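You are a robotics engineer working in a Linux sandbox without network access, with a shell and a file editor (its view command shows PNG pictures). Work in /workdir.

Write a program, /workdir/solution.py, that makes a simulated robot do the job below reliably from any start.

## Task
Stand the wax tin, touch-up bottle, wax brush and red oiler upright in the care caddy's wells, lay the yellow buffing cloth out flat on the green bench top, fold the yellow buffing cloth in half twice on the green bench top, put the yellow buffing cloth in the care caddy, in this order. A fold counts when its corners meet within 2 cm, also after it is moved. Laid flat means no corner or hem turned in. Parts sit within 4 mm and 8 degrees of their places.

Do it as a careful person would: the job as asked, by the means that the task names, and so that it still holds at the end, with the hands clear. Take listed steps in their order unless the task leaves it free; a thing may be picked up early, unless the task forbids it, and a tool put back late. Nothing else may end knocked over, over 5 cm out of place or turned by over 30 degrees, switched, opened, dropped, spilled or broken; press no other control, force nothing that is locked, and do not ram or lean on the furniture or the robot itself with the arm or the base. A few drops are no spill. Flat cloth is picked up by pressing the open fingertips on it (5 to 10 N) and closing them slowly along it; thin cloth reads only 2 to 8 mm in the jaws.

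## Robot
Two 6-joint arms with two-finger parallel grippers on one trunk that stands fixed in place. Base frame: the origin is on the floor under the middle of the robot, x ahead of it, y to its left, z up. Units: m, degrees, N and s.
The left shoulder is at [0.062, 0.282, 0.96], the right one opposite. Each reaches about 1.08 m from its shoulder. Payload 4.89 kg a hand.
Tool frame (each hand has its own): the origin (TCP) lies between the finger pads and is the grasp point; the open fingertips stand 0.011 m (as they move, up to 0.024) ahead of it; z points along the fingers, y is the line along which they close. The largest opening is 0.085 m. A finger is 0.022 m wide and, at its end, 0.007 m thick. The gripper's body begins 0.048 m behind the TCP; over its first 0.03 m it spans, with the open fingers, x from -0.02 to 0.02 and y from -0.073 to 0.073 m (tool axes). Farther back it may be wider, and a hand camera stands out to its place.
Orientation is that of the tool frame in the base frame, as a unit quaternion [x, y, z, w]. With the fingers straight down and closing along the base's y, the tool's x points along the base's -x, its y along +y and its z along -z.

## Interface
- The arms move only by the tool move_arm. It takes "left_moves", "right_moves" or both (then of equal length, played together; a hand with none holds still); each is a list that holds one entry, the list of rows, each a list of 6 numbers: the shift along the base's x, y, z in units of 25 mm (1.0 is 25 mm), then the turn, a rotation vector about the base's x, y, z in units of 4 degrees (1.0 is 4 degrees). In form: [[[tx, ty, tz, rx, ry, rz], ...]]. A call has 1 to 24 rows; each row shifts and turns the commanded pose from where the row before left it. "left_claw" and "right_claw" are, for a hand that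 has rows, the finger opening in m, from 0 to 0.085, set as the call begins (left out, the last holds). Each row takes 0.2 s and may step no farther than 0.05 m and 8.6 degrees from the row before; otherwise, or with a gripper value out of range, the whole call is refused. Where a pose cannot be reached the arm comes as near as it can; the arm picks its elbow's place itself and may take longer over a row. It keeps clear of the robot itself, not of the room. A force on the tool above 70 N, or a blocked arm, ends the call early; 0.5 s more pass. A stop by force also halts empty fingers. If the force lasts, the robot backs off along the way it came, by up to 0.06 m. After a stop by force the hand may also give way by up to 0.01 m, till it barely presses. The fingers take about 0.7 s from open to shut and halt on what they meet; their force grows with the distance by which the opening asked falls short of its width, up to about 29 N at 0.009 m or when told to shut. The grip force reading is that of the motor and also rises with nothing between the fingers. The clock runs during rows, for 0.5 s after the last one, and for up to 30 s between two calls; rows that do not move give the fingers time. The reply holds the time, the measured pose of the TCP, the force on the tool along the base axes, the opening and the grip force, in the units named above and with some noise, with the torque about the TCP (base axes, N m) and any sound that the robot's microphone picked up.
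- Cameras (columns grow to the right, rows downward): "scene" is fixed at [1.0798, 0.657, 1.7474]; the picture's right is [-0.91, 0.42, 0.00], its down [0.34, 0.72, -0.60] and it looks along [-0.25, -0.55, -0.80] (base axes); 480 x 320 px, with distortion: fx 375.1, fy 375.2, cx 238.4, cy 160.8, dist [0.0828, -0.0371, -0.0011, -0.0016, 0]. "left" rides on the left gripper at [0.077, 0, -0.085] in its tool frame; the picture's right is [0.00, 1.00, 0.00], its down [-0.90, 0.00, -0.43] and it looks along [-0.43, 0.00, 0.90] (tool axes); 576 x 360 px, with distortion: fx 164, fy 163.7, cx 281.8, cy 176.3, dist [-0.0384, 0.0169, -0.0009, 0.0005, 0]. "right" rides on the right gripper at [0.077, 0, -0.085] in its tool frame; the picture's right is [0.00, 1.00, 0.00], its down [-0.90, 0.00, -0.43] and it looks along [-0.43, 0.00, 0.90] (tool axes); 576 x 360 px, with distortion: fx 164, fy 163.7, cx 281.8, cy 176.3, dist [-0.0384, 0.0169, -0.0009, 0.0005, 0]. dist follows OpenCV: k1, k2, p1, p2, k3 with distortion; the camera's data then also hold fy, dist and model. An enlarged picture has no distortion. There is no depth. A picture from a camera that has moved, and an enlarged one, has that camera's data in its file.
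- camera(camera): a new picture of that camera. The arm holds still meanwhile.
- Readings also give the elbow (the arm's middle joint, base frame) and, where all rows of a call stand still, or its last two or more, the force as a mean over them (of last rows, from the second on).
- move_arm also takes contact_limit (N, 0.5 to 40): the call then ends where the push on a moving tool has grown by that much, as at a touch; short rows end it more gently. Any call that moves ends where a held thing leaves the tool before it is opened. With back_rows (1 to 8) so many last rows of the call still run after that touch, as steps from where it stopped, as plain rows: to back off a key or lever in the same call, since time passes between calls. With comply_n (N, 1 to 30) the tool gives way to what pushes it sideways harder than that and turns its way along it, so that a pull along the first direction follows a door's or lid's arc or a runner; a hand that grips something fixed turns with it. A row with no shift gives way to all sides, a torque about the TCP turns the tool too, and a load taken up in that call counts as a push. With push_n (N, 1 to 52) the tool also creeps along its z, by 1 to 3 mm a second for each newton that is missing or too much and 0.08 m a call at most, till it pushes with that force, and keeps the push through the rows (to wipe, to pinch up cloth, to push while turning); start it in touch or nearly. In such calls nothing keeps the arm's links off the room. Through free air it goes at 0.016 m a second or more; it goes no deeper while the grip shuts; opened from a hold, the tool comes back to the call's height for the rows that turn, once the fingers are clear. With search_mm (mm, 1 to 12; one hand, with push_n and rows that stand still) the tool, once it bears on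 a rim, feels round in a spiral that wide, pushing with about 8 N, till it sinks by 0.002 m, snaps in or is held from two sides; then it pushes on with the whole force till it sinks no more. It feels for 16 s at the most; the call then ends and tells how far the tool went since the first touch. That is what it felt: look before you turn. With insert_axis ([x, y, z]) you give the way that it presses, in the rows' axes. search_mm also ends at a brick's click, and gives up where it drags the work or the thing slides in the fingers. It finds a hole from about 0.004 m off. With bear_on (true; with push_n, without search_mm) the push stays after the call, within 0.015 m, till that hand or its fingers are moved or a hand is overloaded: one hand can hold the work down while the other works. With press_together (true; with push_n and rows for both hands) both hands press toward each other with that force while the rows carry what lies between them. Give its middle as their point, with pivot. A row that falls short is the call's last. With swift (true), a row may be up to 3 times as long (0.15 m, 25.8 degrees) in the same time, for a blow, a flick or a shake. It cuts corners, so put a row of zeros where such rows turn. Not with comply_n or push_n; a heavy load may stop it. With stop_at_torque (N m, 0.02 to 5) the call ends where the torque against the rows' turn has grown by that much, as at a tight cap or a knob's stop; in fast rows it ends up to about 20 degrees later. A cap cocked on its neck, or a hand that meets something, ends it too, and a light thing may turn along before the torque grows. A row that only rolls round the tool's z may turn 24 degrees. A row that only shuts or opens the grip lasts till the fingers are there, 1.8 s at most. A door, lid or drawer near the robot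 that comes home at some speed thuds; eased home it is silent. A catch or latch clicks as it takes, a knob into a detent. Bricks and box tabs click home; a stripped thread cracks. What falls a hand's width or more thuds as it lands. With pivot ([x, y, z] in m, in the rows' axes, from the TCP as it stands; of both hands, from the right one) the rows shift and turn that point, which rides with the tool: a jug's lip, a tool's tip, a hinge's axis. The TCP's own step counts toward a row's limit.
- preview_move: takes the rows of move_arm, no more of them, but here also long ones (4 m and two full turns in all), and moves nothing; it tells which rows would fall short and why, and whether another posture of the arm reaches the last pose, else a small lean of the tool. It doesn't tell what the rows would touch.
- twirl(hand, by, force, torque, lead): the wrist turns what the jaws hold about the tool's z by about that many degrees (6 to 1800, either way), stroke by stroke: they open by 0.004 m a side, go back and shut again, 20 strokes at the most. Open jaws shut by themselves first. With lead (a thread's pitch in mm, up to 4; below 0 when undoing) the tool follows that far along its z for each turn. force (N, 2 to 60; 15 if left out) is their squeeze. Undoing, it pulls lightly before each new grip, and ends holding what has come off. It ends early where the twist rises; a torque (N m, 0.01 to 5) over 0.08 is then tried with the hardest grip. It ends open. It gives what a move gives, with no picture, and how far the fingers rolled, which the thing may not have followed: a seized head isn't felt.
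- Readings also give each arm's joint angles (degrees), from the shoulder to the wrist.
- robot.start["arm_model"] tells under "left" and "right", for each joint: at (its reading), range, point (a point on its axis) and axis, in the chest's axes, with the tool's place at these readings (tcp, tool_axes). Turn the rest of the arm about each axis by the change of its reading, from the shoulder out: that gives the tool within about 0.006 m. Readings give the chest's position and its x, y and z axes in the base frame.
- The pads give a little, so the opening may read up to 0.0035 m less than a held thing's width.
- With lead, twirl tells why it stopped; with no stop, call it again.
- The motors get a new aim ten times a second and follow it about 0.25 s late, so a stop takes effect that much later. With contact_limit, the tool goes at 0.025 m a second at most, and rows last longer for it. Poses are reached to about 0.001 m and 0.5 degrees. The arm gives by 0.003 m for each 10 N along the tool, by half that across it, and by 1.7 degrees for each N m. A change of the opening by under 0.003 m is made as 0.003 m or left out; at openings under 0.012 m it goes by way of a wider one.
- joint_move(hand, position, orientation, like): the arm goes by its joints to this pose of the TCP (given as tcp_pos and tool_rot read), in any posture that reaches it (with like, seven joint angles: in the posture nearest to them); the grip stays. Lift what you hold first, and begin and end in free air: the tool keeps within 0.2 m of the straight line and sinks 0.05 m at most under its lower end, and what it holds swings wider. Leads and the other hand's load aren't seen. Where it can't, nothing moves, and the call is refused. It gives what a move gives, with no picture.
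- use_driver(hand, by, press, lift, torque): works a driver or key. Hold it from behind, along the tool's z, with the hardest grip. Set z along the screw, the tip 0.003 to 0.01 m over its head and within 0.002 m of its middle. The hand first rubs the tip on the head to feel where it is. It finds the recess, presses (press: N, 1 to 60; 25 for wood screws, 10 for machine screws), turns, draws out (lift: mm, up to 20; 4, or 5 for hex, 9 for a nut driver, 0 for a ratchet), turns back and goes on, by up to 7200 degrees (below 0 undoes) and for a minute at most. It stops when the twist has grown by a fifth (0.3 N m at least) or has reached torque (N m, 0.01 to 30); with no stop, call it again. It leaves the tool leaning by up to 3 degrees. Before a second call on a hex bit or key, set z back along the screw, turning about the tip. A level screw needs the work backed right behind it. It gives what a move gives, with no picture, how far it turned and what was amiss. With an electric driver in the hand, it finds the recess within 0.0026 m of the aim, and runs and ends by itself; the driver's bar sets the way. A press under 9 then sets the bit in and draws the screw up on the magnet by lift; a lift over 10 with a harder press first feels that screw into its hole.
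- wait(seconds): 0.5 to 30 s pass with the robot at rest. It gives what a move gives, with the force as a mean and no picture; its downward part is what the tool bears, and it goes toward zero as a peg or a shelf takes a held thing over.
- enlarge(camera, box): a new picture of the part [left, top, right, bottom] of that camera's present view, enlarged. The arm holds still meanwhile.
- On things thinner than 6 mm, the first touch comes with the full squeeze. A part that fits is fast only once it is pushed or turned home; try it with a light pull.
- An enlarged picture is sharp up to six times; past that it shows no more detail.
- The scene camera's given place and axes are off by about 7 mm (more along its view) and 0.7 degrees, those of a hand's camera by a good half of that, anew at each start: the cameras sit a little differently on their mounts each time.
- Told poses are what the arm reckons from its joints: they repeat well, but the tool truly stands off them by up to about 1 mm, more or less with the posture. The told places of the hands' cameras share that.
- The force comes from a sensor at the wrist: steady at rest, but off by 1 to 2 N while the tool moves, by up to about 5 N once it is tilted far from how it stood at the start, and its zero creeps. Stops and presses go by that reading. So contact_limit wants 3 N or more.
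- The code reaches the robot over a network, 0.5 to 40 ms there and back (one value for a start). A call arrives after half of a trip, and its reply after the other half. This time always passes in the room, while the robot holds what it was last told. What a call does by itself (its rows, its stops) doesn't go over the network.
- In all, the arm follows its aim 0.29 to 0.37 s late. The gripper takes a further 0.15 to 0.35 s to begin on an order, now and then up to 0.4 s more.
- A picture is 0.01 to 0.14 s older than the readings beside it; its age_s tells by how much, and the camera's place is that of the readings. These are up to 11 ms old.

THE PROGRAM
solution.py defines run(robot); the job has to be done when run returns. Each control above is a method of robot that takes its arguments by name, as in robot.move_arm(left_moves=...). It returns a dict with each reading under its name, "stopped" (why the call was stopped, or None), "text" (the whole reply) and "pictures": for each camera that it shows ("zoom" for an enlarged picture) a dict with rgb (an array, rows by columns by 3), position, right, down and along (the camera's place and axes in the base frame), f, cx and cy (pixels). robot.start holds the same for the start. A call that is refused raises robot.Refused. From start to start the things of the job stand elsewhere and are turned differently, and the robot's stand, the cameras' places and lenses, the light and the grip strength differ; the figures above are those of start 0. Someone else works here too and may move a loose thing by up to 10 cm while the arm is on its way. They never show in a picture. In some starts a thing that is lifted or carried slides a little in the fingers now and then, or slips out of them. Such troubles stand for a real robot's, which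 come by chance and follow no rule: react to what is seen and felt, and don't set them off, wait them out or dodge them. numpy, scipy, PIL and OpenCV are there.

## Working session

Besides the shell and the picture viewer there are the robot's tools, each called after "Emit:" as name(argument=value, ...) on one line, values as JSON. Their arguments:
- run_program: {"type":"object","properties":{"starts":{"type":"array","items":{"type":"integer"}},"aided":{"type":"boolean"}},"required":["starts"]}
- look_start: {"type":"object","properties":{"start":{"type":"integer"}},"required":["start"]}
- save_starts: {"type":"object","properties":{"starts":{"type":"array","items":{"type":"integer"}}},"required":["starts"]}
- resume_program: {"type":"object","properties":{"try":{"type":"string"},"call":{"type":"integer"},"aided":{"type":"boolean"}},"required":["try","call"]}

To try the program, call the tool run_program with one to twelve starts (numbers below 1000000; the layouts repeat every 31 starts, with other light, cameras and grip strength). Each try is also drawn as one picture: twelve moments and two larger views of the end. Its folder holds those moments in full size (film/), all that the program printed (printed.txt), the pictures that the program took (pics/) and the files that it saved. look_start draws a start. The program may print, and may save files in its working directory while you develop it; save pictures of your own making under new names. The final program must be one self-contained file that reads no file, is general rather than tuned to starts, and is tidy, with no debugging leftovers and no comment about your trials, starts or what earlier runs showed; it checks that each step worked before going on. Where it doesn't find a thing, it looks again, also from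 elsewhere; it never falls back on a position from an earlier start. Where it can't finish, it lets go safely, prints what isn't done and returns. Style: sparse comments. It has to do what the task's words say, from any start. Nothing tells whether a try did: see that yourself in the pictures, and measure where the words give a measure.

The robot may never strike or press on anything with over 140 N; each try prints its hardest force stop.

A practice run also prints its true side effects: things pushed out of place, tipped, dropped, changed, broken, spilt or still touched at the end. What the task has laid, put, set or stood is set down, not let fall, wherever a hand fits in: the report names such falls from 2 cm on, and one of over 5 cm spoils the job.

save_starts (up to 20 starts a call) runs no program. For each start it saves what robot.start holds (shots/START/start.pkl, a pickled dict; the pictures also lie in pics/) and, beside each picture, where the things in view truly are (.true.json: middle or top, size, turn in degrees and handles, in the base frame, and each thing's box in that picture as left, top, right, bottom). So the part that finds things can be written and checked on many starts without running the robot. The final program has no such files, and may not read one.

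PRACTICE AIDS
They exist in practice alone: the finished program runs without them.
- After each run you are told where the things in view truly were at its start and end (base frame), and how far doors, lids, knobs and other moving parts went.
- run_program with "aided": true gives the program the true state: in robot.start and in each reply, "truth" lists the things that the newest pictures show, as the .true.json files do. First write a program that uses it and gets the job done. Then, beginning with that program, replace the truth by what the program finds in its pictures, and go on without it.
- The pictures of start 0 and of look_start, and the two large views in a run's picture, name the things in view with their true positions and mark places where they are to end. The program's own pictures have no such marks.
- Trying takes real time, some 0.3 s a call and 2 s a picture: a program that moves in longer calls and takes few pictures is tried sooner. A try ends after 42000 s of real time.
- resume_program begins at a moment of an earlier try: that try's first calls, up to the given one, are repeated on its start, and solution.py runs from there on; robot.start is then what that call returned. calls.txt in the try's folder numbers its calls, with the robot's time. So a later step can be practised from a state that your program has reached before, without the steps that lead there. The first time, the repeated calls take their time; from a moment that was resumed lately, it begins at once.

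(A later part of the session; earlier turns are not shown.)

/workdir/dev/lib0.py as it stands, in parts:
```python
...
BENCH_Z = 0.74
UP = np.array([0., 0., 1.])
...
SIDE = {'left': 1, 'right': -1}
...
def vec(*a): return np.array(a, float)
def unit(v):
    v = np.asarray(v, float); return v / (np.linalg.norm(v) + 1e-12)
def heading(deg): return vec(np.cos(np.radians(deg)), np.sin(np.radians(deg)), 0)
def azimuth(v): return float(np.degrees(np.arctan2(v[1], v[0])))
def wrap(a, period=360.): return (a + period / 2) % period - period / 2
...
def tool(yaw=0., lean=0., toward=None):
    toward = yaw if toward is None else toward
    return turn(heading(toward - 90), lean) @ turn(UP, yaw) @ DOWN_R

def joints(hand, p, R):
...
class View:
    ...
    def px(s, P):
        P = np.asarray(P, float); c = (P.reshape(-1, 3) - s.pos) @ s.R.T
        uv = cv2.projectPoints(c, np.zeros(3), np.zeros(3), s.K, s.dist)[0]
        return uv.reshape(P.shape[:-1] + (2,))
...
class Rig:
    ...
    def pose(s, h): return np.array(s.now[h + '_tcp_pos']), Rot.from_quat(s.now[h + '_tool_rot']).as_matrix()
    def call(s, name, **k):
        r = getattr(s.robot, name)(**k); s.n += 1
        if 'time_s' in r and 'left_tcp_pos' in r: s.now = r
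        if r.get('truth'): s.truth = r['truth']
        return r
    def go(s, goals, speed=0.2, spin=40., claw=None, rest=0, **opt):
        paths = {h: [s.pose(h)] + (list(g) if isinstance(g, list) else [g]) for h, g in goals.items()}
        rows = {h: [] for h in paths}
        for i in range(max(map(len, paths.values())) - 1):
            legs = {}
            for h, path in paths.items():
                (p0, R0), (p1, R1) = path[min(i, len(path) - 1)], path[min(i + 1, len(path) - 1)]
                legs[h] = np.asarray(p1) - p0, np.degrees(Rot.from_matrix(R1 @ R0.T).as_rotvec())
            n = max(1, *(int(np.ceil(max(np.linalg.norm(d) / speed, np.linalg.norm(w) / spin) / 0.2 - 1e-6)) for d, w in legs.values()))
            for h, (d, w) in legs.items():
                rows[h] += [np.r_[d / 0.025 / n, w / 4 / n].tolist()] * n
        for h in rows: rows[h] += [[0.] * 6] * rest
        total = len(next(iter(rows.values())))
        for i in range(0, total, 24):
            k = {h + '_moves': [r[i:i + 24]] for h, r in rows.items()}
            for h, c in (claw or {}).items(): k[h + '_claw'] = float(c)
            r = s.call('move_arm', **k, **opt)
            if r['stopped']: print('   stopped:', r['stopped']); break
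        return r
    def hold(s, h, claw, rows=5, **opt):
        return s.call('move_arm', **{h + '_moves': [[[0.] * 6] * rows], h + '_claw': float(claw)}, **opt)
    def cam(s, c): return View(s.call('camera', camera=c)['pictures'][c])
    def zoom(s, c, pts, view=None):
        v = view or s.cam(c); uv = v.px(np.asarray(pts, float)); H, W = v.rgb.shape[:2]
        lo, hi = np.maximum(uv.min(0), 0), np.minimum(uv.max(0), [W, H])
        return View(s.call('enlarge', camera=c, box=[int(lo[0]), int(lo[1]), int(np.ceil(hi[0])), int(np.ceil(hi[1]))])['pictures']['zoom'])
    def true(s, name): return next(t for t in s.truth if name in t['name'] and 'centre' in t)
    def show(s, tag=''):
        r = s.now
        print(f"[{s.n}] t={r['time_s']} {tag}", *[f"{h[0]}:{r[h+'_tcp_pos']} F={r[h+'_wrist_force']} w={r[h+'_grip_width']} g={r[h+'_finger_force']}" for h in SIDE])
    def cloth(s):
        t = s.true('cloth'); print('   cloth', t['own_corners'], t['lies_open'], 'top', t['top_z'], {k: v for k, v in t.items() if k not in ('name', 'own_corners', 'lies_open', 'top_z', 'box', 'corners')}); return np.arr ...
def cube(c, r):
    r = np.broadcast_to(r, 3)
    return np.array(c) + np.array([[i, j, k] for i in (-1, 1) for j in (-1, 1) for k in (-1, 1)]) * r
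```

View /workdir/dev/m.png

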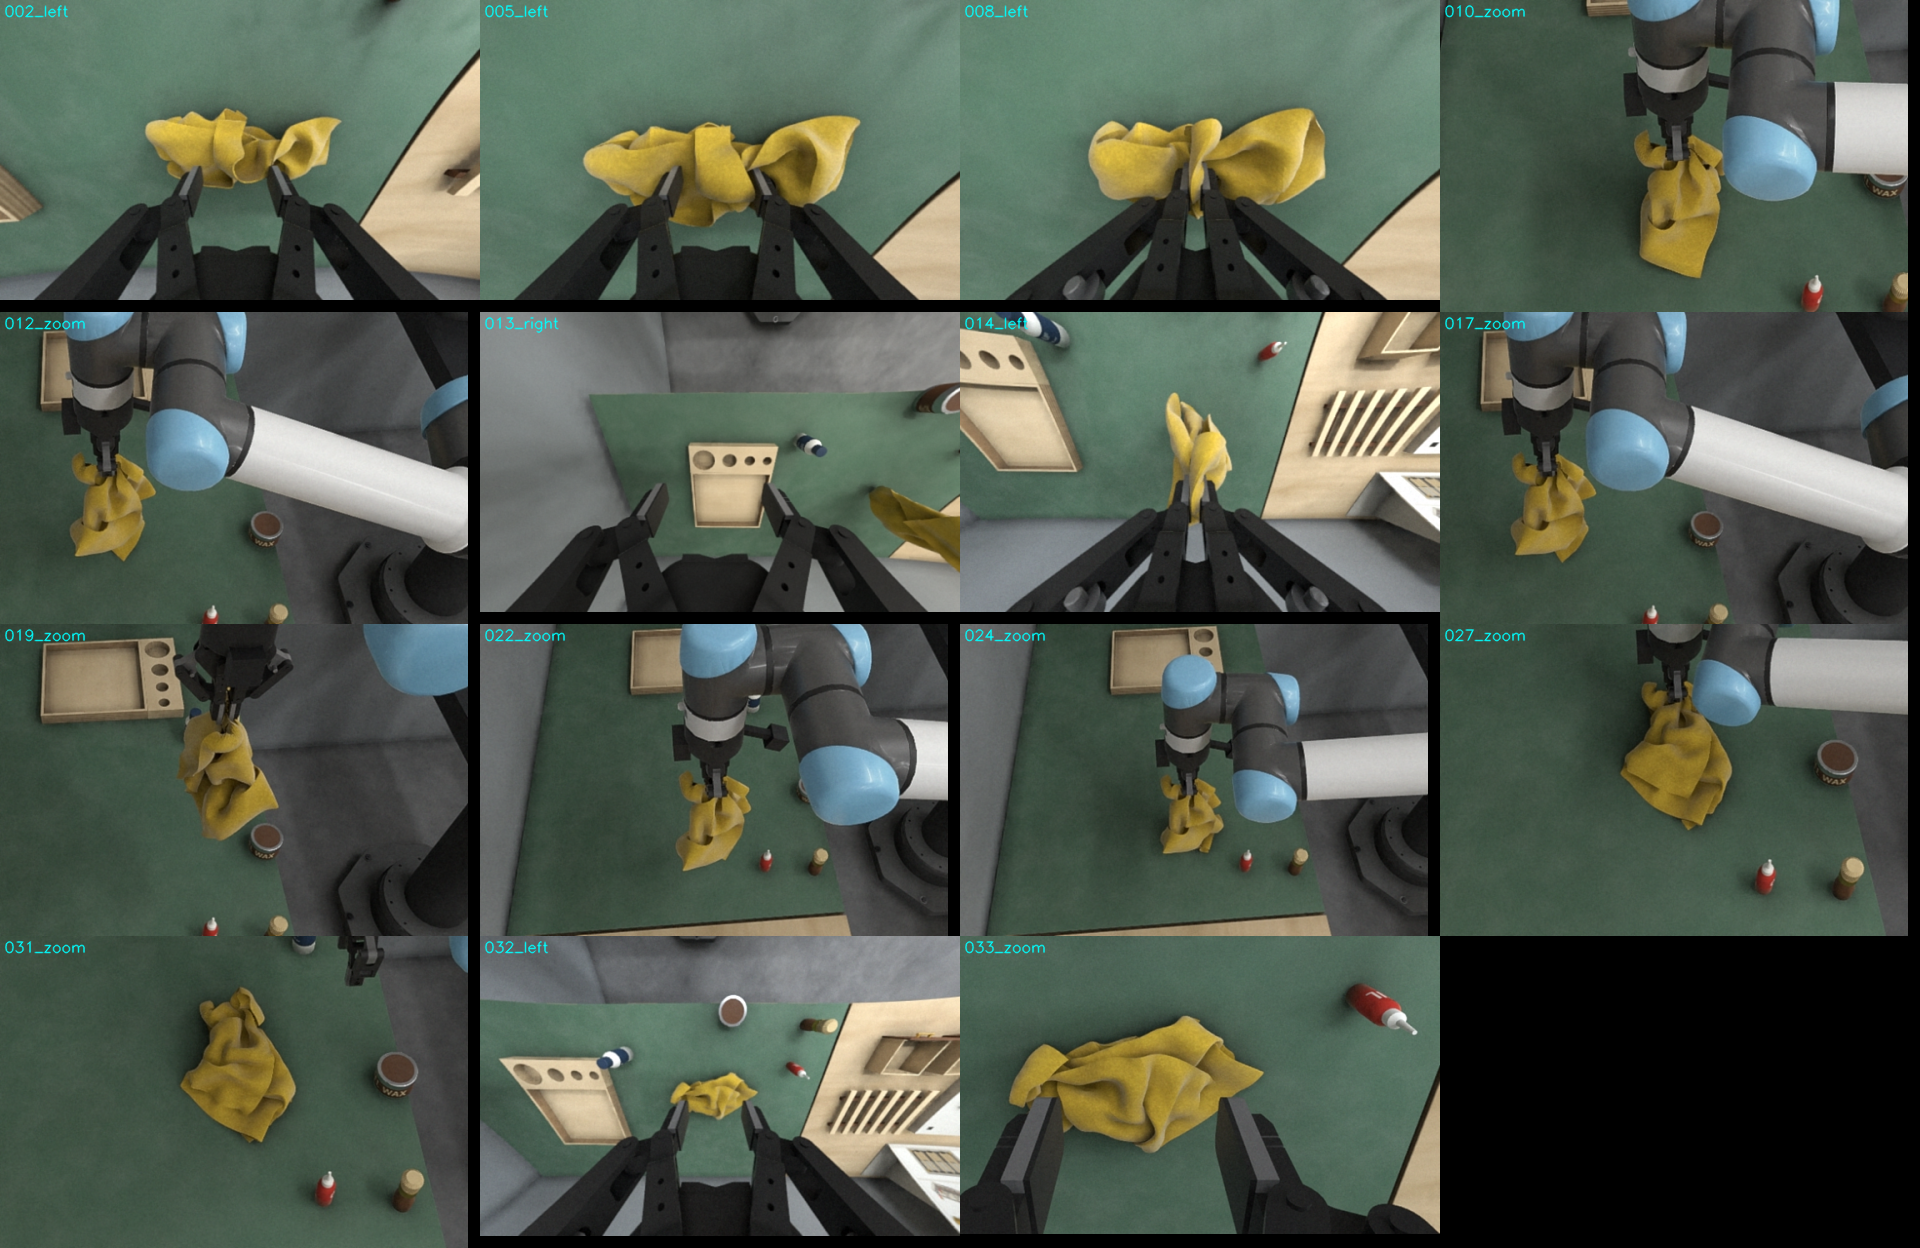

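```bash
cd /workdir && cat > dev/t3.py <<'E'
exec(open('dev/lib0.py').read())
import json
def load(p):
    d=json.load(open(p+'.json')); d['rgb']=cv2.imread(p+'.png')[...,::-1]; return View(d)
v=load('runs/003_start0/pics/003_zoom')
c=vec(.886,-.219,.766); ex=heading(78); ey=heading(168)
S=0.0004
u,w=np.meshgrid(np.arange(-.15,.15,S),np.arange(-.19,.19,S))
P=c+u[...,None]*ex+w[...,None]*ey
uv=v.px(P).astype(np.float32)
im=cv2.remap(v.rgb,uv[...,0],uv[...,1],cv2.INTER_CUBIC)
cv2.imwrite('dev/m.png',im[...,::-1])
E
python3 dev/t3.py
```

```text
(no output)
```

View /workdir/dev/m.png

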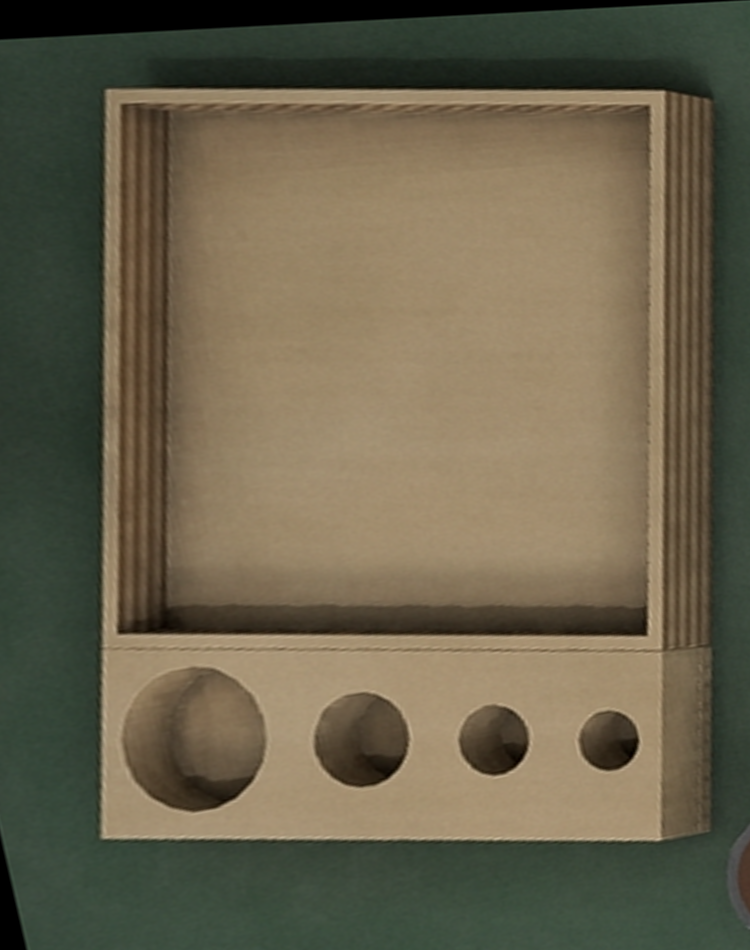

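```bash
cd /workdir && python3 - <<'E'
s=open('dev/lib0.py').read()
s=s.replace("""        if r.get('truth')""","""        extra = [l for l in r['text'].split('\\n') if not l.startswith(('time_s', 'left_', 'right_', 'chest', 'left joints', 'right joints', 'taken')) and 'times; it has' not in l]
        if extra: print('   !', name, ' | '.join(extra)[:300])
        if r.get('truth')""")
s=s.replace("print('   stopped:', r['stopped']); break","break")
open('dev/lib0.py','w').write(s)
E
cat > dev/e2.py <<'E'
def run(robot):
    g=Rig(robot); sv=View(robot.start['pictures']['scene'])
    for h,n in (('right','bottle'),('left','tin'),('left','brush'),('left','oiler')):
        c=np.array(g.true(n)['centre']); print(n,c)
        y=c[1]-(0.04 if n=='oiler' else 0)
        g.go({h:[(vec(0.55,y,0.95),tool(0,64.5)),(vec(0.55,y,0.81),tool(0,64.5))]}); g.show()
        g.zoom(h,cube(c,[.02,.04,.05]))
    g.go({'left':[(vec(0.55,0.25,1.0),tool(0,64.5)),(vec(0.65,0.1,1.0),tool(0))],'right':[(vec(0.55,-.13,1.0),tool(0,64.5)),(vec(0.62,-0.2,1.03),tool(80,50))]}); g.show()
    g.zoom('right',cube(vec(.65,.1,1.1),[.1,.02,.13]))
    g.go({'left':(vec(0.65,0.1,1.0),tool(90))}); g.show()
    for w in (0.085,0.04,0.0):
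        g.hold('left',w,6); g.show()
        g.zoom('right',cube(vec(.65,.1,1.05),[.08,.02,.08]))
    g.go({'left':(vec(0.65,0.1,1.0),tool(0))}); g.show()
    g.zoom('right',cube(vec(.65,.1,1.05),[.08,.02,.08]))
    g.cam('left')
E
cat dev/lib0.py dev/e2.py > solution.py
```

```text
(no output)
```

Emit:
run_program(starts=[21], aided=true)

```text
start 21: the program ran to its end; ended at 29 s after 29 calls; force stops 0; side effects: none; picture: runs/005_start21/film.png
truly, at the start (base frame, m): care caddy middle [0.866, -0.306, 0.753], turned 89.0 degrees; small wax tin middle [0.613, 0.134, 0.76], turned 114.0 degrees; touch-up bottle middle [0.707, -0.128, 0.783], turned 67.0 degrees; wax brush middle [0.638, 0.309, 0.782], turned -77.0 degrees; red oiler middle [0.738, 0.296, 0.782], turned -101.0 degrees; yellow buffing cloth middle [0.89, 0.15, 0.763], its own corners [[0.846, 0.152, 0.741], [0.903, 0.053, 0.743], [0.853, 0.161, 0.768], [0.926, 0.287, 0.741]], 18% lying open; green bench top top [0.92, -0.125, 0.74], turned -90.0 degrees; care caddy top [0.904, -0.306, 0.746], turned 89.0 degrees; model drawer middle [0.704, 0.546, 0.765], turned -93.0 degrees; bed slat middle [0.89, 0.488, 0.753], turned -90.0 degrees
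truly, at the end (base frame, m): care caddy middle [0.866, -0.306, 0.753], turned 89.0 degrees; small wax tin middle [0.613, 0.134, 0.76], turned 114.0 degrees; touch-up bottle middle [0.707, -0.128, 0.783], turned 67.0 degrees; wax brush middle [0.638, 0.309, 0.782], turned -77.0 degrees; red oiler middle [0.738, 0.296, 0.782], turned -101.0 degrees; yellow buffing cloth middle [0.89, 0.15, 0.763], its own corners [[0.846, 0.152, 0.741], [0.903, 0.053, 0.743], [0.853, 0.161, 0.768], [0.926, 0.287, 0.741]], 18% lying open; green bench top top [0.92, -0.125, 0.74], turned -90.0 degrees; care caddy top [0.904, -0.306, 0.746], turned 89.0 degrees
bottle [ 0.707 -0.128  0.783]
[1] t=3.3  l:[0.6781, 0.2675, 1.0629] F=[0.1, 0.2, 0.0] w=0.0852 g=0.1 r:[0.5505, -0.1284, 0.8101] F=[0.5, 1.4, 2.6] w=0.0852 g=0.1
tin [0.613 0.134 0.76 ]
[4] t=6.6  l:[0.5507, 0.1341, 0.8105] F=[-0.3, 4.3, 1.6] w=0.0852 g=0.1 r:[0.5507, -0.1285, 0.8101] F=[0.3, 1.4, 1.3] w=0.0852 g=0.0
brush [0.638 0.309 0.782]
[7] t=9.3  l:[0.5491, 0.3086, 0.8091] F=[-0.4, 4.1, 1.4] w=0.0852 g=0.0 r:[0.5504, -0.1284, 0.8101] F=[1.1, 1.1, 1.6] w=0.0852 g=0.1
oiler [0.738 0.296 0.782]
[10] t=11.6  l:[0.5507, 0.2559, 0.8105] F=[-0.2, 4.5, 1.7] w=0.0852 g=0.1 r:[0.5504, -0.1284, 0.8101] F=[0.9, 0.9, 1.6] w=0.0852 g=0.0
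[13] t=15.8  l:[0.65, 0.1006, 0.9994] F=[-0.1, 0.4, -0.4] w=0.0852 g=0.0 r:[0.6204, -0.2008, 1.03] F=[0.7, 2.4, 0.5] w=0.0852 g=0.1
[16] t=18.9  l:[0.6499, 0.1009, 1.0011] F=[0.2, 0.3, 0.0] w=0.0852 g=0.0 r:[0.6202, -0.2006, 1.0299] F=[0.8, 2.5, 0.6] w=0.0852 g=0.0
[17] t=20.7  l:[0.6498, 0.1009, 1.0011] F=[0.2, 0.4, 0.0] w=0.0852 g=0.2 r:[0.6201, -0.2006, 1.0299] F=[0.7, 2.2, 0.5] w=0.0852 g=0.0
[20] t=23.2  l:[0.6498, 0.1009, 1.0011] F=[0.0, 0.4, 0.0] w=0.04 g=0.1 r:[0.6201, -0.2006, 1.0299] F=[0.6, 2.6, 0.8] w=0.0852 g=0.1
[23] t=25.7  l:[0.6498, 0.1009, 1.0011] F=[0.0, 0.1, 0.1] w=0.0 g=16.7 r:[0.6201, -0.2006, 1.0299] F=[0.4, 2.2, 0.4] w=0.0852 g=0.0
[26] t=28.9  l:[0.6501, 0.0999, 0.9999] F=[-0.2, 0.1, 0.4] w=0.0 g=16.9 r:[0.6201, -0.2006, 1.0299] F=[0.5, 2.3, 0.5] w=0.0852 g=0.0
```

```bash
cd /workdir && cat > dev/util.py <<'E'
import json,glob,os,sys
def load(p):
    p=p[:-4] if p.endswith('.png') else p
    d=json.load(open(p+'.json')); d['rgb']=np.ascontiguousarray(cv2.imread(p+'.png')[...,::-1]); v=View(d); v.d=d; return v
def side(v,c,hw,z0,z1,S,grid=0.01,alpha=1.3):
    d=np.array(c)-v.pos; d[2]=0; d=unit(d); e=np.cross(d,UP)
    u,w=np.meshgrid(np.arange(-hw,hw,S),np.arange(z1,z0,-S))
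    P=np.array(c)+u[...,None]*e+w[...,None]*UP
    uv=v.px(P).astype(np.float32)
    im=cv2.convertScaleAbs(cv2.remap(v.rgb,uv[...,0],uv[...,1],cv2.INTER_CUBIC)[...,::-1],alpha=alpha).copy()
    o=im.copy()
    for z in np.arange(np.ceil(z0/grid)*grid,z1,grid):
        y=int(round((z1-z)/S)); cv2.line(o,(0,y),(im.shape[1],y),(255,255,0),1); cv2.putText(im,'%d'%round(z*1000),(2,y-2),0,.4,(0,255,255),1);cv2.putText(o,'%d'%round(z*1000),(2,y-2),0,.4,(0,255,255),1)
    for x in np.arange(-np.floor(hw/grid)*grid,hw,grid):
        xx=int(round((x+hw)/S)); cv2.line(o,(xx,0),(xx,im.shape[0]),(255,255,0) if abs(x)>1e-6 else (0,0,255),1)
    return cv2.addWeighted(im,.65,o,.35,0)
E
cat > dev/t4.py <<'E'
exec(open('dev/lib0.py').read());exec(open('dev/util.py').read())
f=sorted(glob.glob('runs/005_start21/pics/*zoom.png'))
C=[(0.707,-0.128),(0.613,0.134),(0.638,0.309),(0.738,0.296)]
a=np.hstack([side(load(p),vec(*c,.74),.04,-.015,.1,.0002) for p,c in zip(f,C)])
b=np.hstack([side(load(f[4]),vec(.65,.1,1.0),.12,-.04,.3,.0006,.02,2.2)]+[side(load(p),vec(.65,.1,1.0),.09,-.04,.13,.0003,.01,2.5) for p in f[5:8:2]])
W=max(a.shape[1],b.shape[1])
cv2.imwrite('dev/m.png',np.vstack([np.pad(x,((0,0),(0,W-x.shape[1]),(0,0))) for x in (a,b)]))
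E
python3 dev/t4.py
```

```text
(no output)
```

View /workdir/dev/m.png

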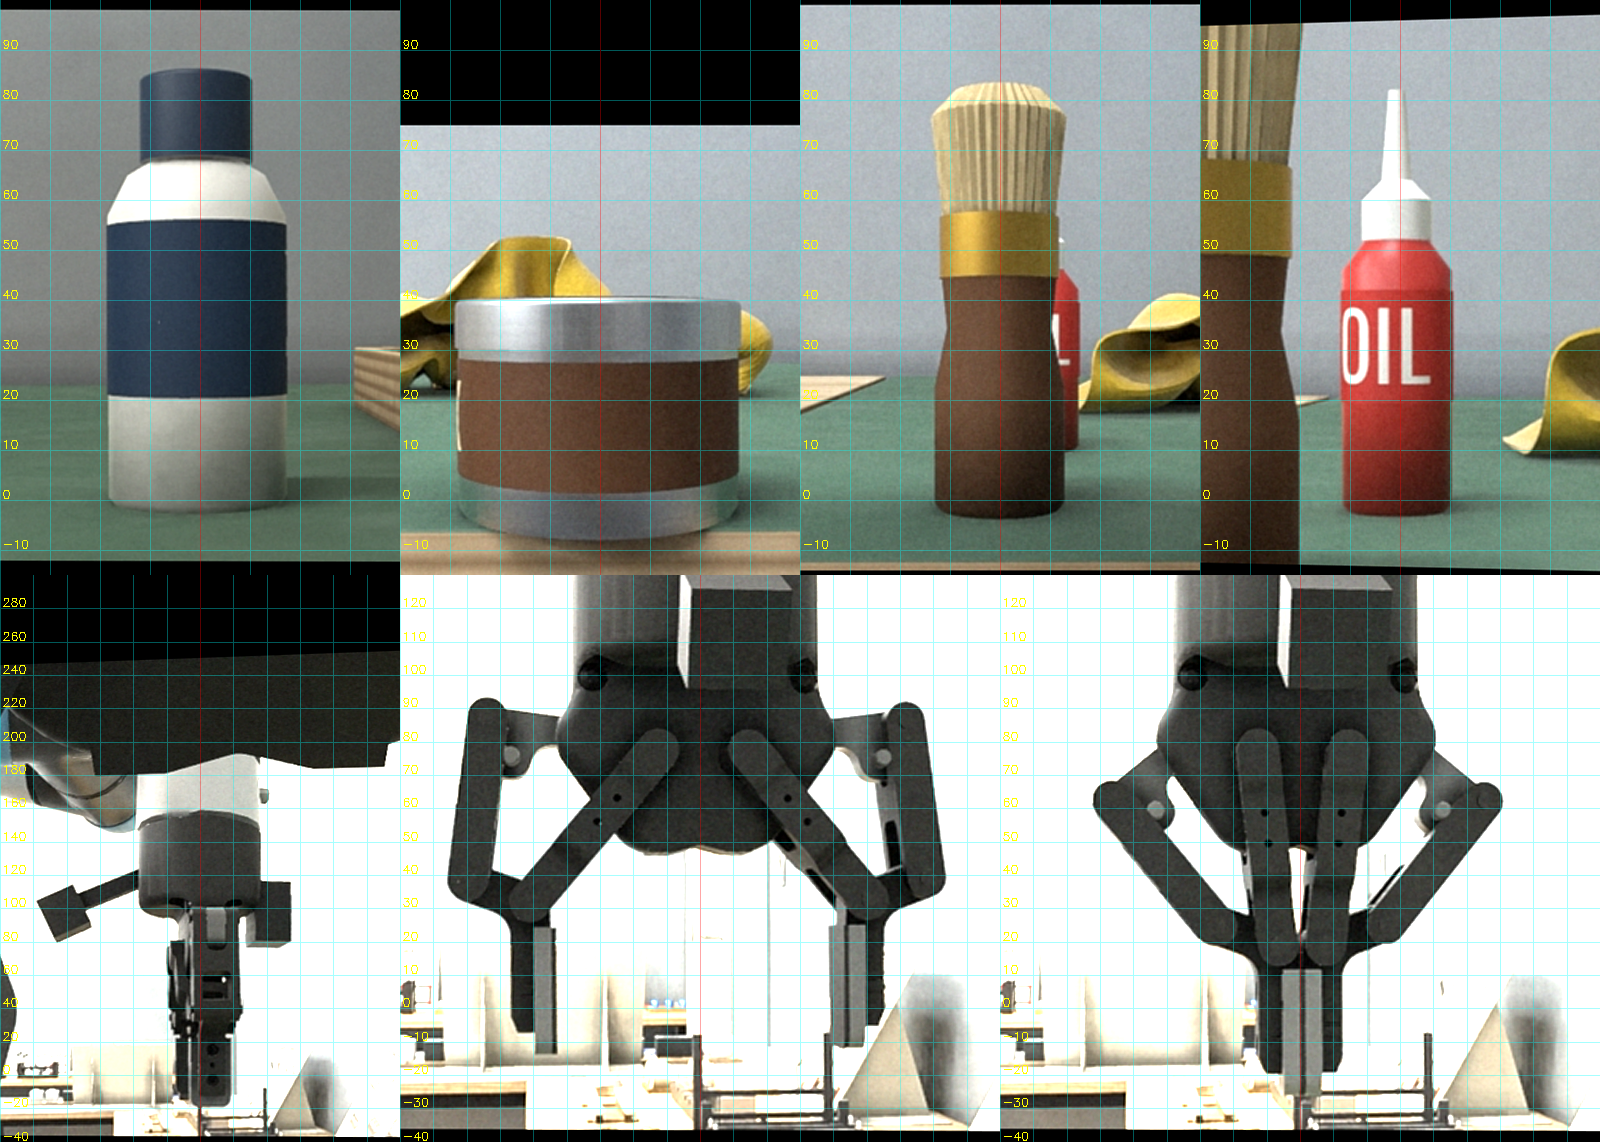

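```bash
cd /workdir && cat > dev/lib1.py <<'E'

LIMITS = vec([-170, 170], [-95, 112], [2, 164], [-66, 273], [10, 170], [-175, 175])
def tip(opening): return 0.024 - 0.057 + np.sqrt(0.057 ** 2 - (opening / 2 - 0.006) ** 2)
def reachable(hand, p, R, bend=14.):
    q = joints(hand, p, R)
    return q is not None and q[2] > bend and bool(np.all((q > LIMITS[:, 0] + 6) & (q < LIMITS[:, 1] - 6)))
def hand_balls(opening):
    y, t, b = opening / 2, tip(opening), []
    for s in (-1, 1):
        for x in (-1, 1):
            b += [(x * .0075, s * (y + .0035), t - .0035, .0035), (x * .008, s * (y + .022), t - .053, .011)]
            b += [(x * .004, s * (y + .007), t - d, .008) for d in (.013, .025, .037)]
        b += [(0, s * (.035 + y * .6), -.045, .016), (0, s * .058, -.07, .018)]
    b += [(0, 0, -.075, .03), (0, 0, -.12, .04), (0, 0, -.18, .04), (0, 0, -.25, .05), (.082, 0, -.096, .021), (-.042, 0, -.097, .026)]
    return np.array(b)
def arm_balls(hand, p, R, opening):
    b = hand_balls(opening); b[:, :3] = p + b[:, :3] @ R.T
    q = joints(hand, p, R); s = -SIDE[hand]
    out, n = heading(s * q[0]), heading(s * (q[0] + 90))
    elbow = vec(.06, -s * .42, .96) + .425 * (np.sin(np.radians(q[1])) * out + np.cos(np.radians(q[1])) * UP)
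    wrist = elbow + .392 * (np.sin(np.radians(q[1] + q[2])) * out + np.cos(np.radians(q[1] + q[2])) * UP)
    more = [(*(elbow + k * (wrist - elbow)), .045) for k in (.4, .6, .8)] + [(*(wrist + k * n), .048) for k in (-.02, .06, .14)]
    return np.vstack([b, more, (*elbow, .07)])

ITEMS = {
    'wax tin': dict(r=.028, h=.041, tips=(.025,), well=-.0747),
    'touch-up bottle': dict(r=.018, h=.086, tips=(.030, .042), well=-.0075),
    'wax brush': dict(r=.013, h=.083, tips=(.027, .044), well=.0451),
    'red oiler': dict(r=.011, h=.084, tips=(.027, .036), well=.0911),
}
CADDY = vec(.112, .15); RIM_Z = BENCH_Z + .026; FLOOR_Z = BENCH_Z + .006
def in_caddy(caddy, u, w, z): return vec(caddy[0], caddy[1], z) + u * heading(caddy[2]) + w * heading(caddy[2] + 90)

class World:
    def __init__(s): s.posts = {}; s.heap = np.zeros((0, 4))
    def clearance(s, balls, skip=None):
        P, r = balls[:, :3], balls[:, 3]
        def solid(flat, top):
            up = P[:, 2:3] - top
            return (np.where((flat > 0) & (up > 0), np.hypot(flat, up), np.maximum(flat, up)) - r[:, None]).min(initial=1.)
        posts = np.array([(*p[:2], ITEMS[n]['r'], p[2] + ITEMS[n]['h']) for n, p in s.posts.items() if n != skip] + list(s.heap)).reshape(-1, 4)
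        things = solid(np.linalg.norm(P[:, None, :2] - posts[:, :2], axis=2) - posts[:, 2], posts[:, 3])
        d = P - in_caddy(s.caddy, 0, 0, 0)
        flat = np.max(np.abs(np.c_[d @ heading(s.caddy[2]), d @ heading(s.caddy[2] + 90)]) - CADDY, axis=1)[:, None]
        low = r < .01
        caddy = solid(flat, RIM_Z - .008 * low[:, None])
        walls = min((P[:, 1] - r - s.right_edge + .03).min(), (s.back_edge - P[:, 0] - r).min(), (P[:, 2] - r - BENCH_Z + .02 * low).min())
        return min(things, caddy, walls)

def grip_pose(name, foot, yaw, lean, tips):
    R = tool(yaw, lean)
    rise = tips + .011 * np.sin(np.radians(abs(lean)))
    pad = foot + UP * (rise + .012 * np.cos(np.radians(lean)))
    return pad - R[:, 2] * (tip(2 * ITEMS[name]['r']) - .012), R

def grip_options(W, hand, name, foot, lean, tips, gap):
    out = []
    for yaw in range(-210, 211, 10):
        p, R = grip_pose(name, foot, yaw, lean, tips)
        if not (reachable(hand, p, R) and reachable(hand, p + UP * .08, R)): continue
        q = joints(hand, p, R)
        if abs(-SIDE[hand] * q[0] - yaw) > 165: continue
        c = min(W.clearance(arm_balls(hand, p + UP * z, R, min(2 * ITEMS[name]['r'] + gap, .085)), name) for z in (0, .02))
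        if c > .003: out.append((60 * max(0, .02 - c) + abs(q[5]) / 600 + max(0, 30 - q[2]) / 40, yaw, c))
    return sorted(out)

def plan_carry(W, hand, name, src, dst):
    best = None
    for lean in (0, 8, -8, 15, -15, 22, -22, 28, -28):
        for k, tips in enumerate(ITEMS[name]['tips']):
            base = abs(lean) / 22 + .3 * k
            if best and base >= best[0]: continue
            a = grip_options(W, hand, name, src, lean, tips, .028)
            b = a and grip_options(W, hand, name, dst, lean, tips, .008)
            if b:
                c, ya, yb = min((x[0] + y[0] + abs(x[1] - y[1]) / 600, x[1], y[1]) for x in a for y in b)
                if not best or base + c < best[0]: best = (base + c, lean, tips, ya, yb)
    return best
E
cat > dev/t5.py <<'E'
exec(open('dev/lib0.py').read());exec(open('dev/lib1.py').read());exec(open('dev/util.py').read())
def truth(s):
    T={}
    for c in ['scene','left','right']:
        for t in json.load(open(f'shots/{s}/pics/000_{c}.true.json'))['things']: T[(t['name'],'top' in t)]=t
    return list(T.values())
def world(T):
    W=World(); f=lambda n,k='centre': next(t for t in T if n in t['name'] and k in t)
    c=f('caddy'); W.caddy=(*c['centre'][:2],c['yaw']); b=f('bench','top'); W.right_edge=b['top'][1]-.51; W.back_edge=b['top'][0]+.315
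    for n in ITEMS: W.posts[n]=vec(*f(n)['centre'][:2],.74)
    c=f('cloth')['centre']; W.heap=np.array([(c[0],c[1]+d,.05,.81) for d in (-.06,0,.06)])
    return W
if __name__=='__main__':
  for s in range(31):
    W=world(truth(s)); o=[]; t=time.time()
    for n,it in ITEMS.items():
        dst=in_caddy(W.caddy,it['well'],.11,FLOOR_Z)
        p=plan_carry(W,'right',n,W.posts[n],dst)
        if not p:
            p2=plan_carry(W,'right',n,vec(.66,-.05,.74),dst); p3=plan_carry(W,'left',n,W.posts[n],vec(.66,-.05,.74))
            o.append('T(%s,%s)'%(p3 and round(p3[0],1),p2 and (round(p2[0],1),p2[1])))
        else: o.append('%.1f l%d %d'%(p[0],p[1],p[2]*1000))
        W.posts[n]=dst
    print(s,o,round(time.time()-t,1))
E
python3 dev/t5.py
```

```text
0 ['0.3 l0 25', 'T(0.1,(np.float64(0.2), 0))', '2.1 l28 27', '0.4 l0 27'] 0.7
1 ['1.9 l28 25', 'T(0.4,(np.float64(0.8), 15))', '2.1 l22 27', 'T(0.1,None)'] 1.8
2 ['0.7 l8 25', 'T(0.1,(np.float64(0.1), 0))', '1.3 l22 27', '0.3 l0 27'] 0.6
3 ['0.4 l0 25', '0.8 l15 30', '0.3 l0 27', '0.3 l0 27'] 0.5
4 ['0.7 l8 25', '0.2 l0 30', '0.5 l0 27', '0.4 l0 27'] 0.7
5 ['0.4 l0 25', '0.1 l0 30', '0.3 l0 27', '0.4 l0 27'] 0.3
6 ['0.4 l0 25', '0.1 l0 30', '0.8 l8 27', '0.4 l0 27'] 0.5
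7 ['1.2 l15 25', '0.5 l8 30', '1.7 l22 27', '1.1 l-8 27'] 1.3
8 ['0.4 l0 25', '0.2 l0 30', '1.1 l15 44', '2.2 l22 36'] 0.5
9 ['0.3 l0 25', '1.6 l28 30', '0.4 l0 27', '1.1 l15 36'] 0.6
10 ['0.4 l0 25', '0.1 l0 30', 'T(0.1,(np.float64(0.4), 0))', '0.8 l8 27'] 0.5
11 ['0.3 l0 25', '0.6 l8 30', '0.4 l0 27', '0.8 l8 27'] 0.6
12 ['T(0.1,(np.float64(0.4), 0))', '0.2 l0 30', '0.8 l8 27', '0.8 l8 27'] 0.6
13 ['0.4 l0 25', '0.2 l0 30', '0.7 l8 27', '1.3 l15 27'] 0.7
14 ['0.7 l8 25', '0.2 l0 30', '0.4 l0 27', '2.1 l22 27'] 0.6
15 ['0.3 l0 25', '0.5 l8 30', '0.5 l0 27', '1.2 l15 36'] 0.5
16 ['1.1 l15 25', 'T(0.1,(np.float64(0.2), 0))', '0.5 l0 27', '1.1 l15 27'] 0.9
17 ['1.1 l15 25', '1.4 l15 30', '1.4 l15 27', '1.4 l15 27'] 1.5
18 ['1.1 l15 25', '0.1 l0 30', '1.1 l15 27', '0.4 l0 27'] 0.7
19 ['0.8 l8 25', '0.1 l0 30', '0.7 l8 27', '1.3 l22 27'] 0.7
20 ['0.4 l0 25', '0.1 l0 30', '0.4 l0 27', '1.0 l15 27'] 0.6
21 ['0.4 l0 25', '0.2 l0 30', '0.8 l8 27', '1.5 l22 27'] 0.9
22 ['0.3 l0 25', '0.1 l0 30', '0.6 l8 27', '1.0 l15 36'] 0.5
23 ['0.4 l0 25', '1.6 l28 30', '0.4 l0 27', '0.3 l0 27'] 0.5
24 ['1.0 l15 25', '0.5 l8 30', '0.4 l0 27', '1.4 l22 27'] 0.8
25 ['0.4 l0 25', '0.1 l0 30', '0.8 l8 27', '1.0 l15 27'] 0.6
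26 ['1.6 l28 25', '0.6 l8 30', '0.7 l8 27', '0.3 l0 27'] 0.6
27 ['0.3 l0 25', '0.6 l8 30', '0.8 l8 27', '0.5 l0 27'] 0.6
28 ['0.4 l0 25', '0.7 l8 30', '1.9 l22 44', '2.8 l-28 27'] 1.5
29 ['1.4 l22 25', '1.4 l22 30', 'T(0.0,(np.float64(1.4), 15))', '1.3 l15 27'] 1.8
30 ['0.3 l0 25', '0.1 l0 30', '0.3 l0 27', '0.7 l8 27'] 0.4
```

```bash
cd /workdir && cat > dev/aided_items.py <<'E'

def world(T):
    W=World(); f=lambda n,k='centre': next(t for t in T if n in t['name'] and k in t)
    c=f('caddy'); W.caddy=(*c['centre'][:2],c['yaw']); b=f('bench','top'); W.right_edge=b['top'][1]-.51; W.back_edge=b['top'][0]+.315
    for n in ITEMS: W.posts[n]=vec(*f(n)['centre'][:2],f(n)['foot_top_z'][0])
    c=f('cloth')['centre']; W.heap=np.array([(c[0],c[1]+d,.05,.81) for d in (-.06,0,.06)])
    return W
PARK={'left':(vec(.55,.36,1.05),tool(0)),'right':(vec(.55,-.3,1.05),tool(0))}
def yaws(p0,p1,ya,yb,lean,n=4):
    return [(p0+(p1-p0)*k/n,tool(ya+(yb-ya)*k/n,lean)) for k in range(1,n+1)]
def carry(g,W,h,n,dst,plan):
    _,lean,tips,ya,yb=plan; d=2*ITEMS[n]['r']
    p,R=grip_pose(n,W.posts[n],ya,lean,tips); q,Q=grip_pose(n,dst,yb,lean,tips)
    p0,R0=g.pose(h); y0=azimuth(R0[:,1])-90
    g.go({h:yaws(p0,p+UP*.11,wrap(y0),ya,lean)},speed=.24,spin=42,claw={h:min(.085,d+.028)})
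    g.cam('scene'); W.posts[n]=world(g.truth).posts[n]; p,R=grip_pose(n,W.posts[n],ya,lean,tips)
    g.go({h:[(p+UP*.11,R),(p,R)]})
    g.hold(h,0,2); g.show('grip '+n)
    g.go({h:[(p+UP*.1,R)]+yaws(p+UP*.1,q+UP*.1,ya,yb,lean)+[(q+UP*.03,Q)]}); g.show()
    r=g.go({h:(q-UP*.003,Q)},contact_limit=5); g.show('down %.4f'%(g.pose(h)[0][2]-q[2]))
    if g.pose(h)[0][2]-q[2]>.008:
        g.call('move_arm',**{h+'_moves':[[[0.]*6]*5]},push_n=8,search_mm=5,insert_axis=[0,0,-1]); g.show('search %s'%(g.pose(h)[0]-q).round(4))
    g.hold(h,min(.085,d+.01),2)
    g.go({h:(q+UP*.1,Q)})
    W.posts[n]=dst
def items(g):
    g.go({'left':PARK['left']}); g.cam('scene')
    W=world(g.truth)
    for n,it in ITEMS.items():
        g.cam('scene'); W=world(g.truth)
        dst=in_caddy(W.caddy,it['well'],.11,FLOOR_Z)
        p=plan_carry(W,'right',n,W.posts[n],dst)
        if not p:
            mid=max((vec(x,y,.74) for x in (.66,.72) for y in (-.05,0,.05,.1,.15,.2)),key=lambda m:W.clearance(np.array([[*(m+UP*.03),.0]]))+min(np.linalg.norm(m-v) for v in W.posts.values()))
            g.go({'right':PARK['right']})
            carry(g,W,'left',n,mid,plan_carry(W,'left',n,W.posts[n],mid)); g.go({'left':PARK['left']})
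            p=plan_carry(W,'right',n,W.posts[n],dst)
        if p: carry(g,W,'right',n,dst,p)
    p0,R0=g.pose('right')
    g.go({'right':yaws(p0,PARK['right'][0],wrap(azimuth(R0[:,1])-90),0,0)})
    g.cam('scene')
    return W
def lean_for(h,p,toward,extra=0):
    for lean in range(0,50,3):
        if reachable(h,p,tool(toward,lean)): return lean
E
cat > dev/e3.py <<'E'
def run(robot):
    g=Rig(robot); sv=View(robot.start['pictures']['scene'])
    T0=time.time()
    W=items(g); print('ITEMS DONE real',time.time()-T0, g.n)
    C=g.cloth(); t=g.true('cloth'); m=np.array(t['centre'])
    c=max(C,key=lambda c:np.linalg.norm(c[:2]-m[:2])+.3*(c[1]-m[1])-3*(c[2]-.741))
    d=unit((m-c)*vec(1,1,0)); print('corner',c,d)
    p=c+d*.012; p[2]=.74
    yaw=wrap(azimuth(d)-90,180); lean=lean_for('left',p+UP*.06,yaw) or 0
    R=tool(yaw,lean); print(yaw,lean)
    g.go({'left':[(p+UP*.12-R[:,2]*.022,R)]},claw={'left':.04})
    g.zoom('left',cube(p,.05))
    g.go({'left':[(p+UP*.012-R[:,2]*.022,R)]})
    g.zoom('left',cube(p,.04))
    g.go({'left':(p-UP*.005-R[:,2]*.022,R)},contact_limit=5); g.show()
    g.hold('left',.04,3,push_n=7); g.show()
    g.zoom('left',cube(p,.04))
    g.hold('left',0,5,push_n=7); g.show()
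    g.zoom('left',cube(p,.04))
    top=vec(.68,.2,1.27)
    g.go({'left':[(p+UP*.06,R),(vec(.78,.2,1.05),tool(0)),(top,tool(0))],'right':[g.pose('right'),g.pose('right'),(vec(.62,-.15,1.0),tool(80,55))]},rest=3); g.show()
    g.zoom('scene',cube(top-UP*.23,[.1,.1,.28]),sv); g.cloth()
    g.cam('right'); g.cam('left')
    g.go({'left':(top,tool(60))}); g.cam('right'); g.cloth()
    g.go({'left':(top,tool(120))}); g.cam('right'); g.cloth()
    print('real',time.time()-T0)
E
cat dev/lib0.py dev/lib1.py dev/aided_items.py dev/e3.py > solution.py
```

```text
(no output)
```

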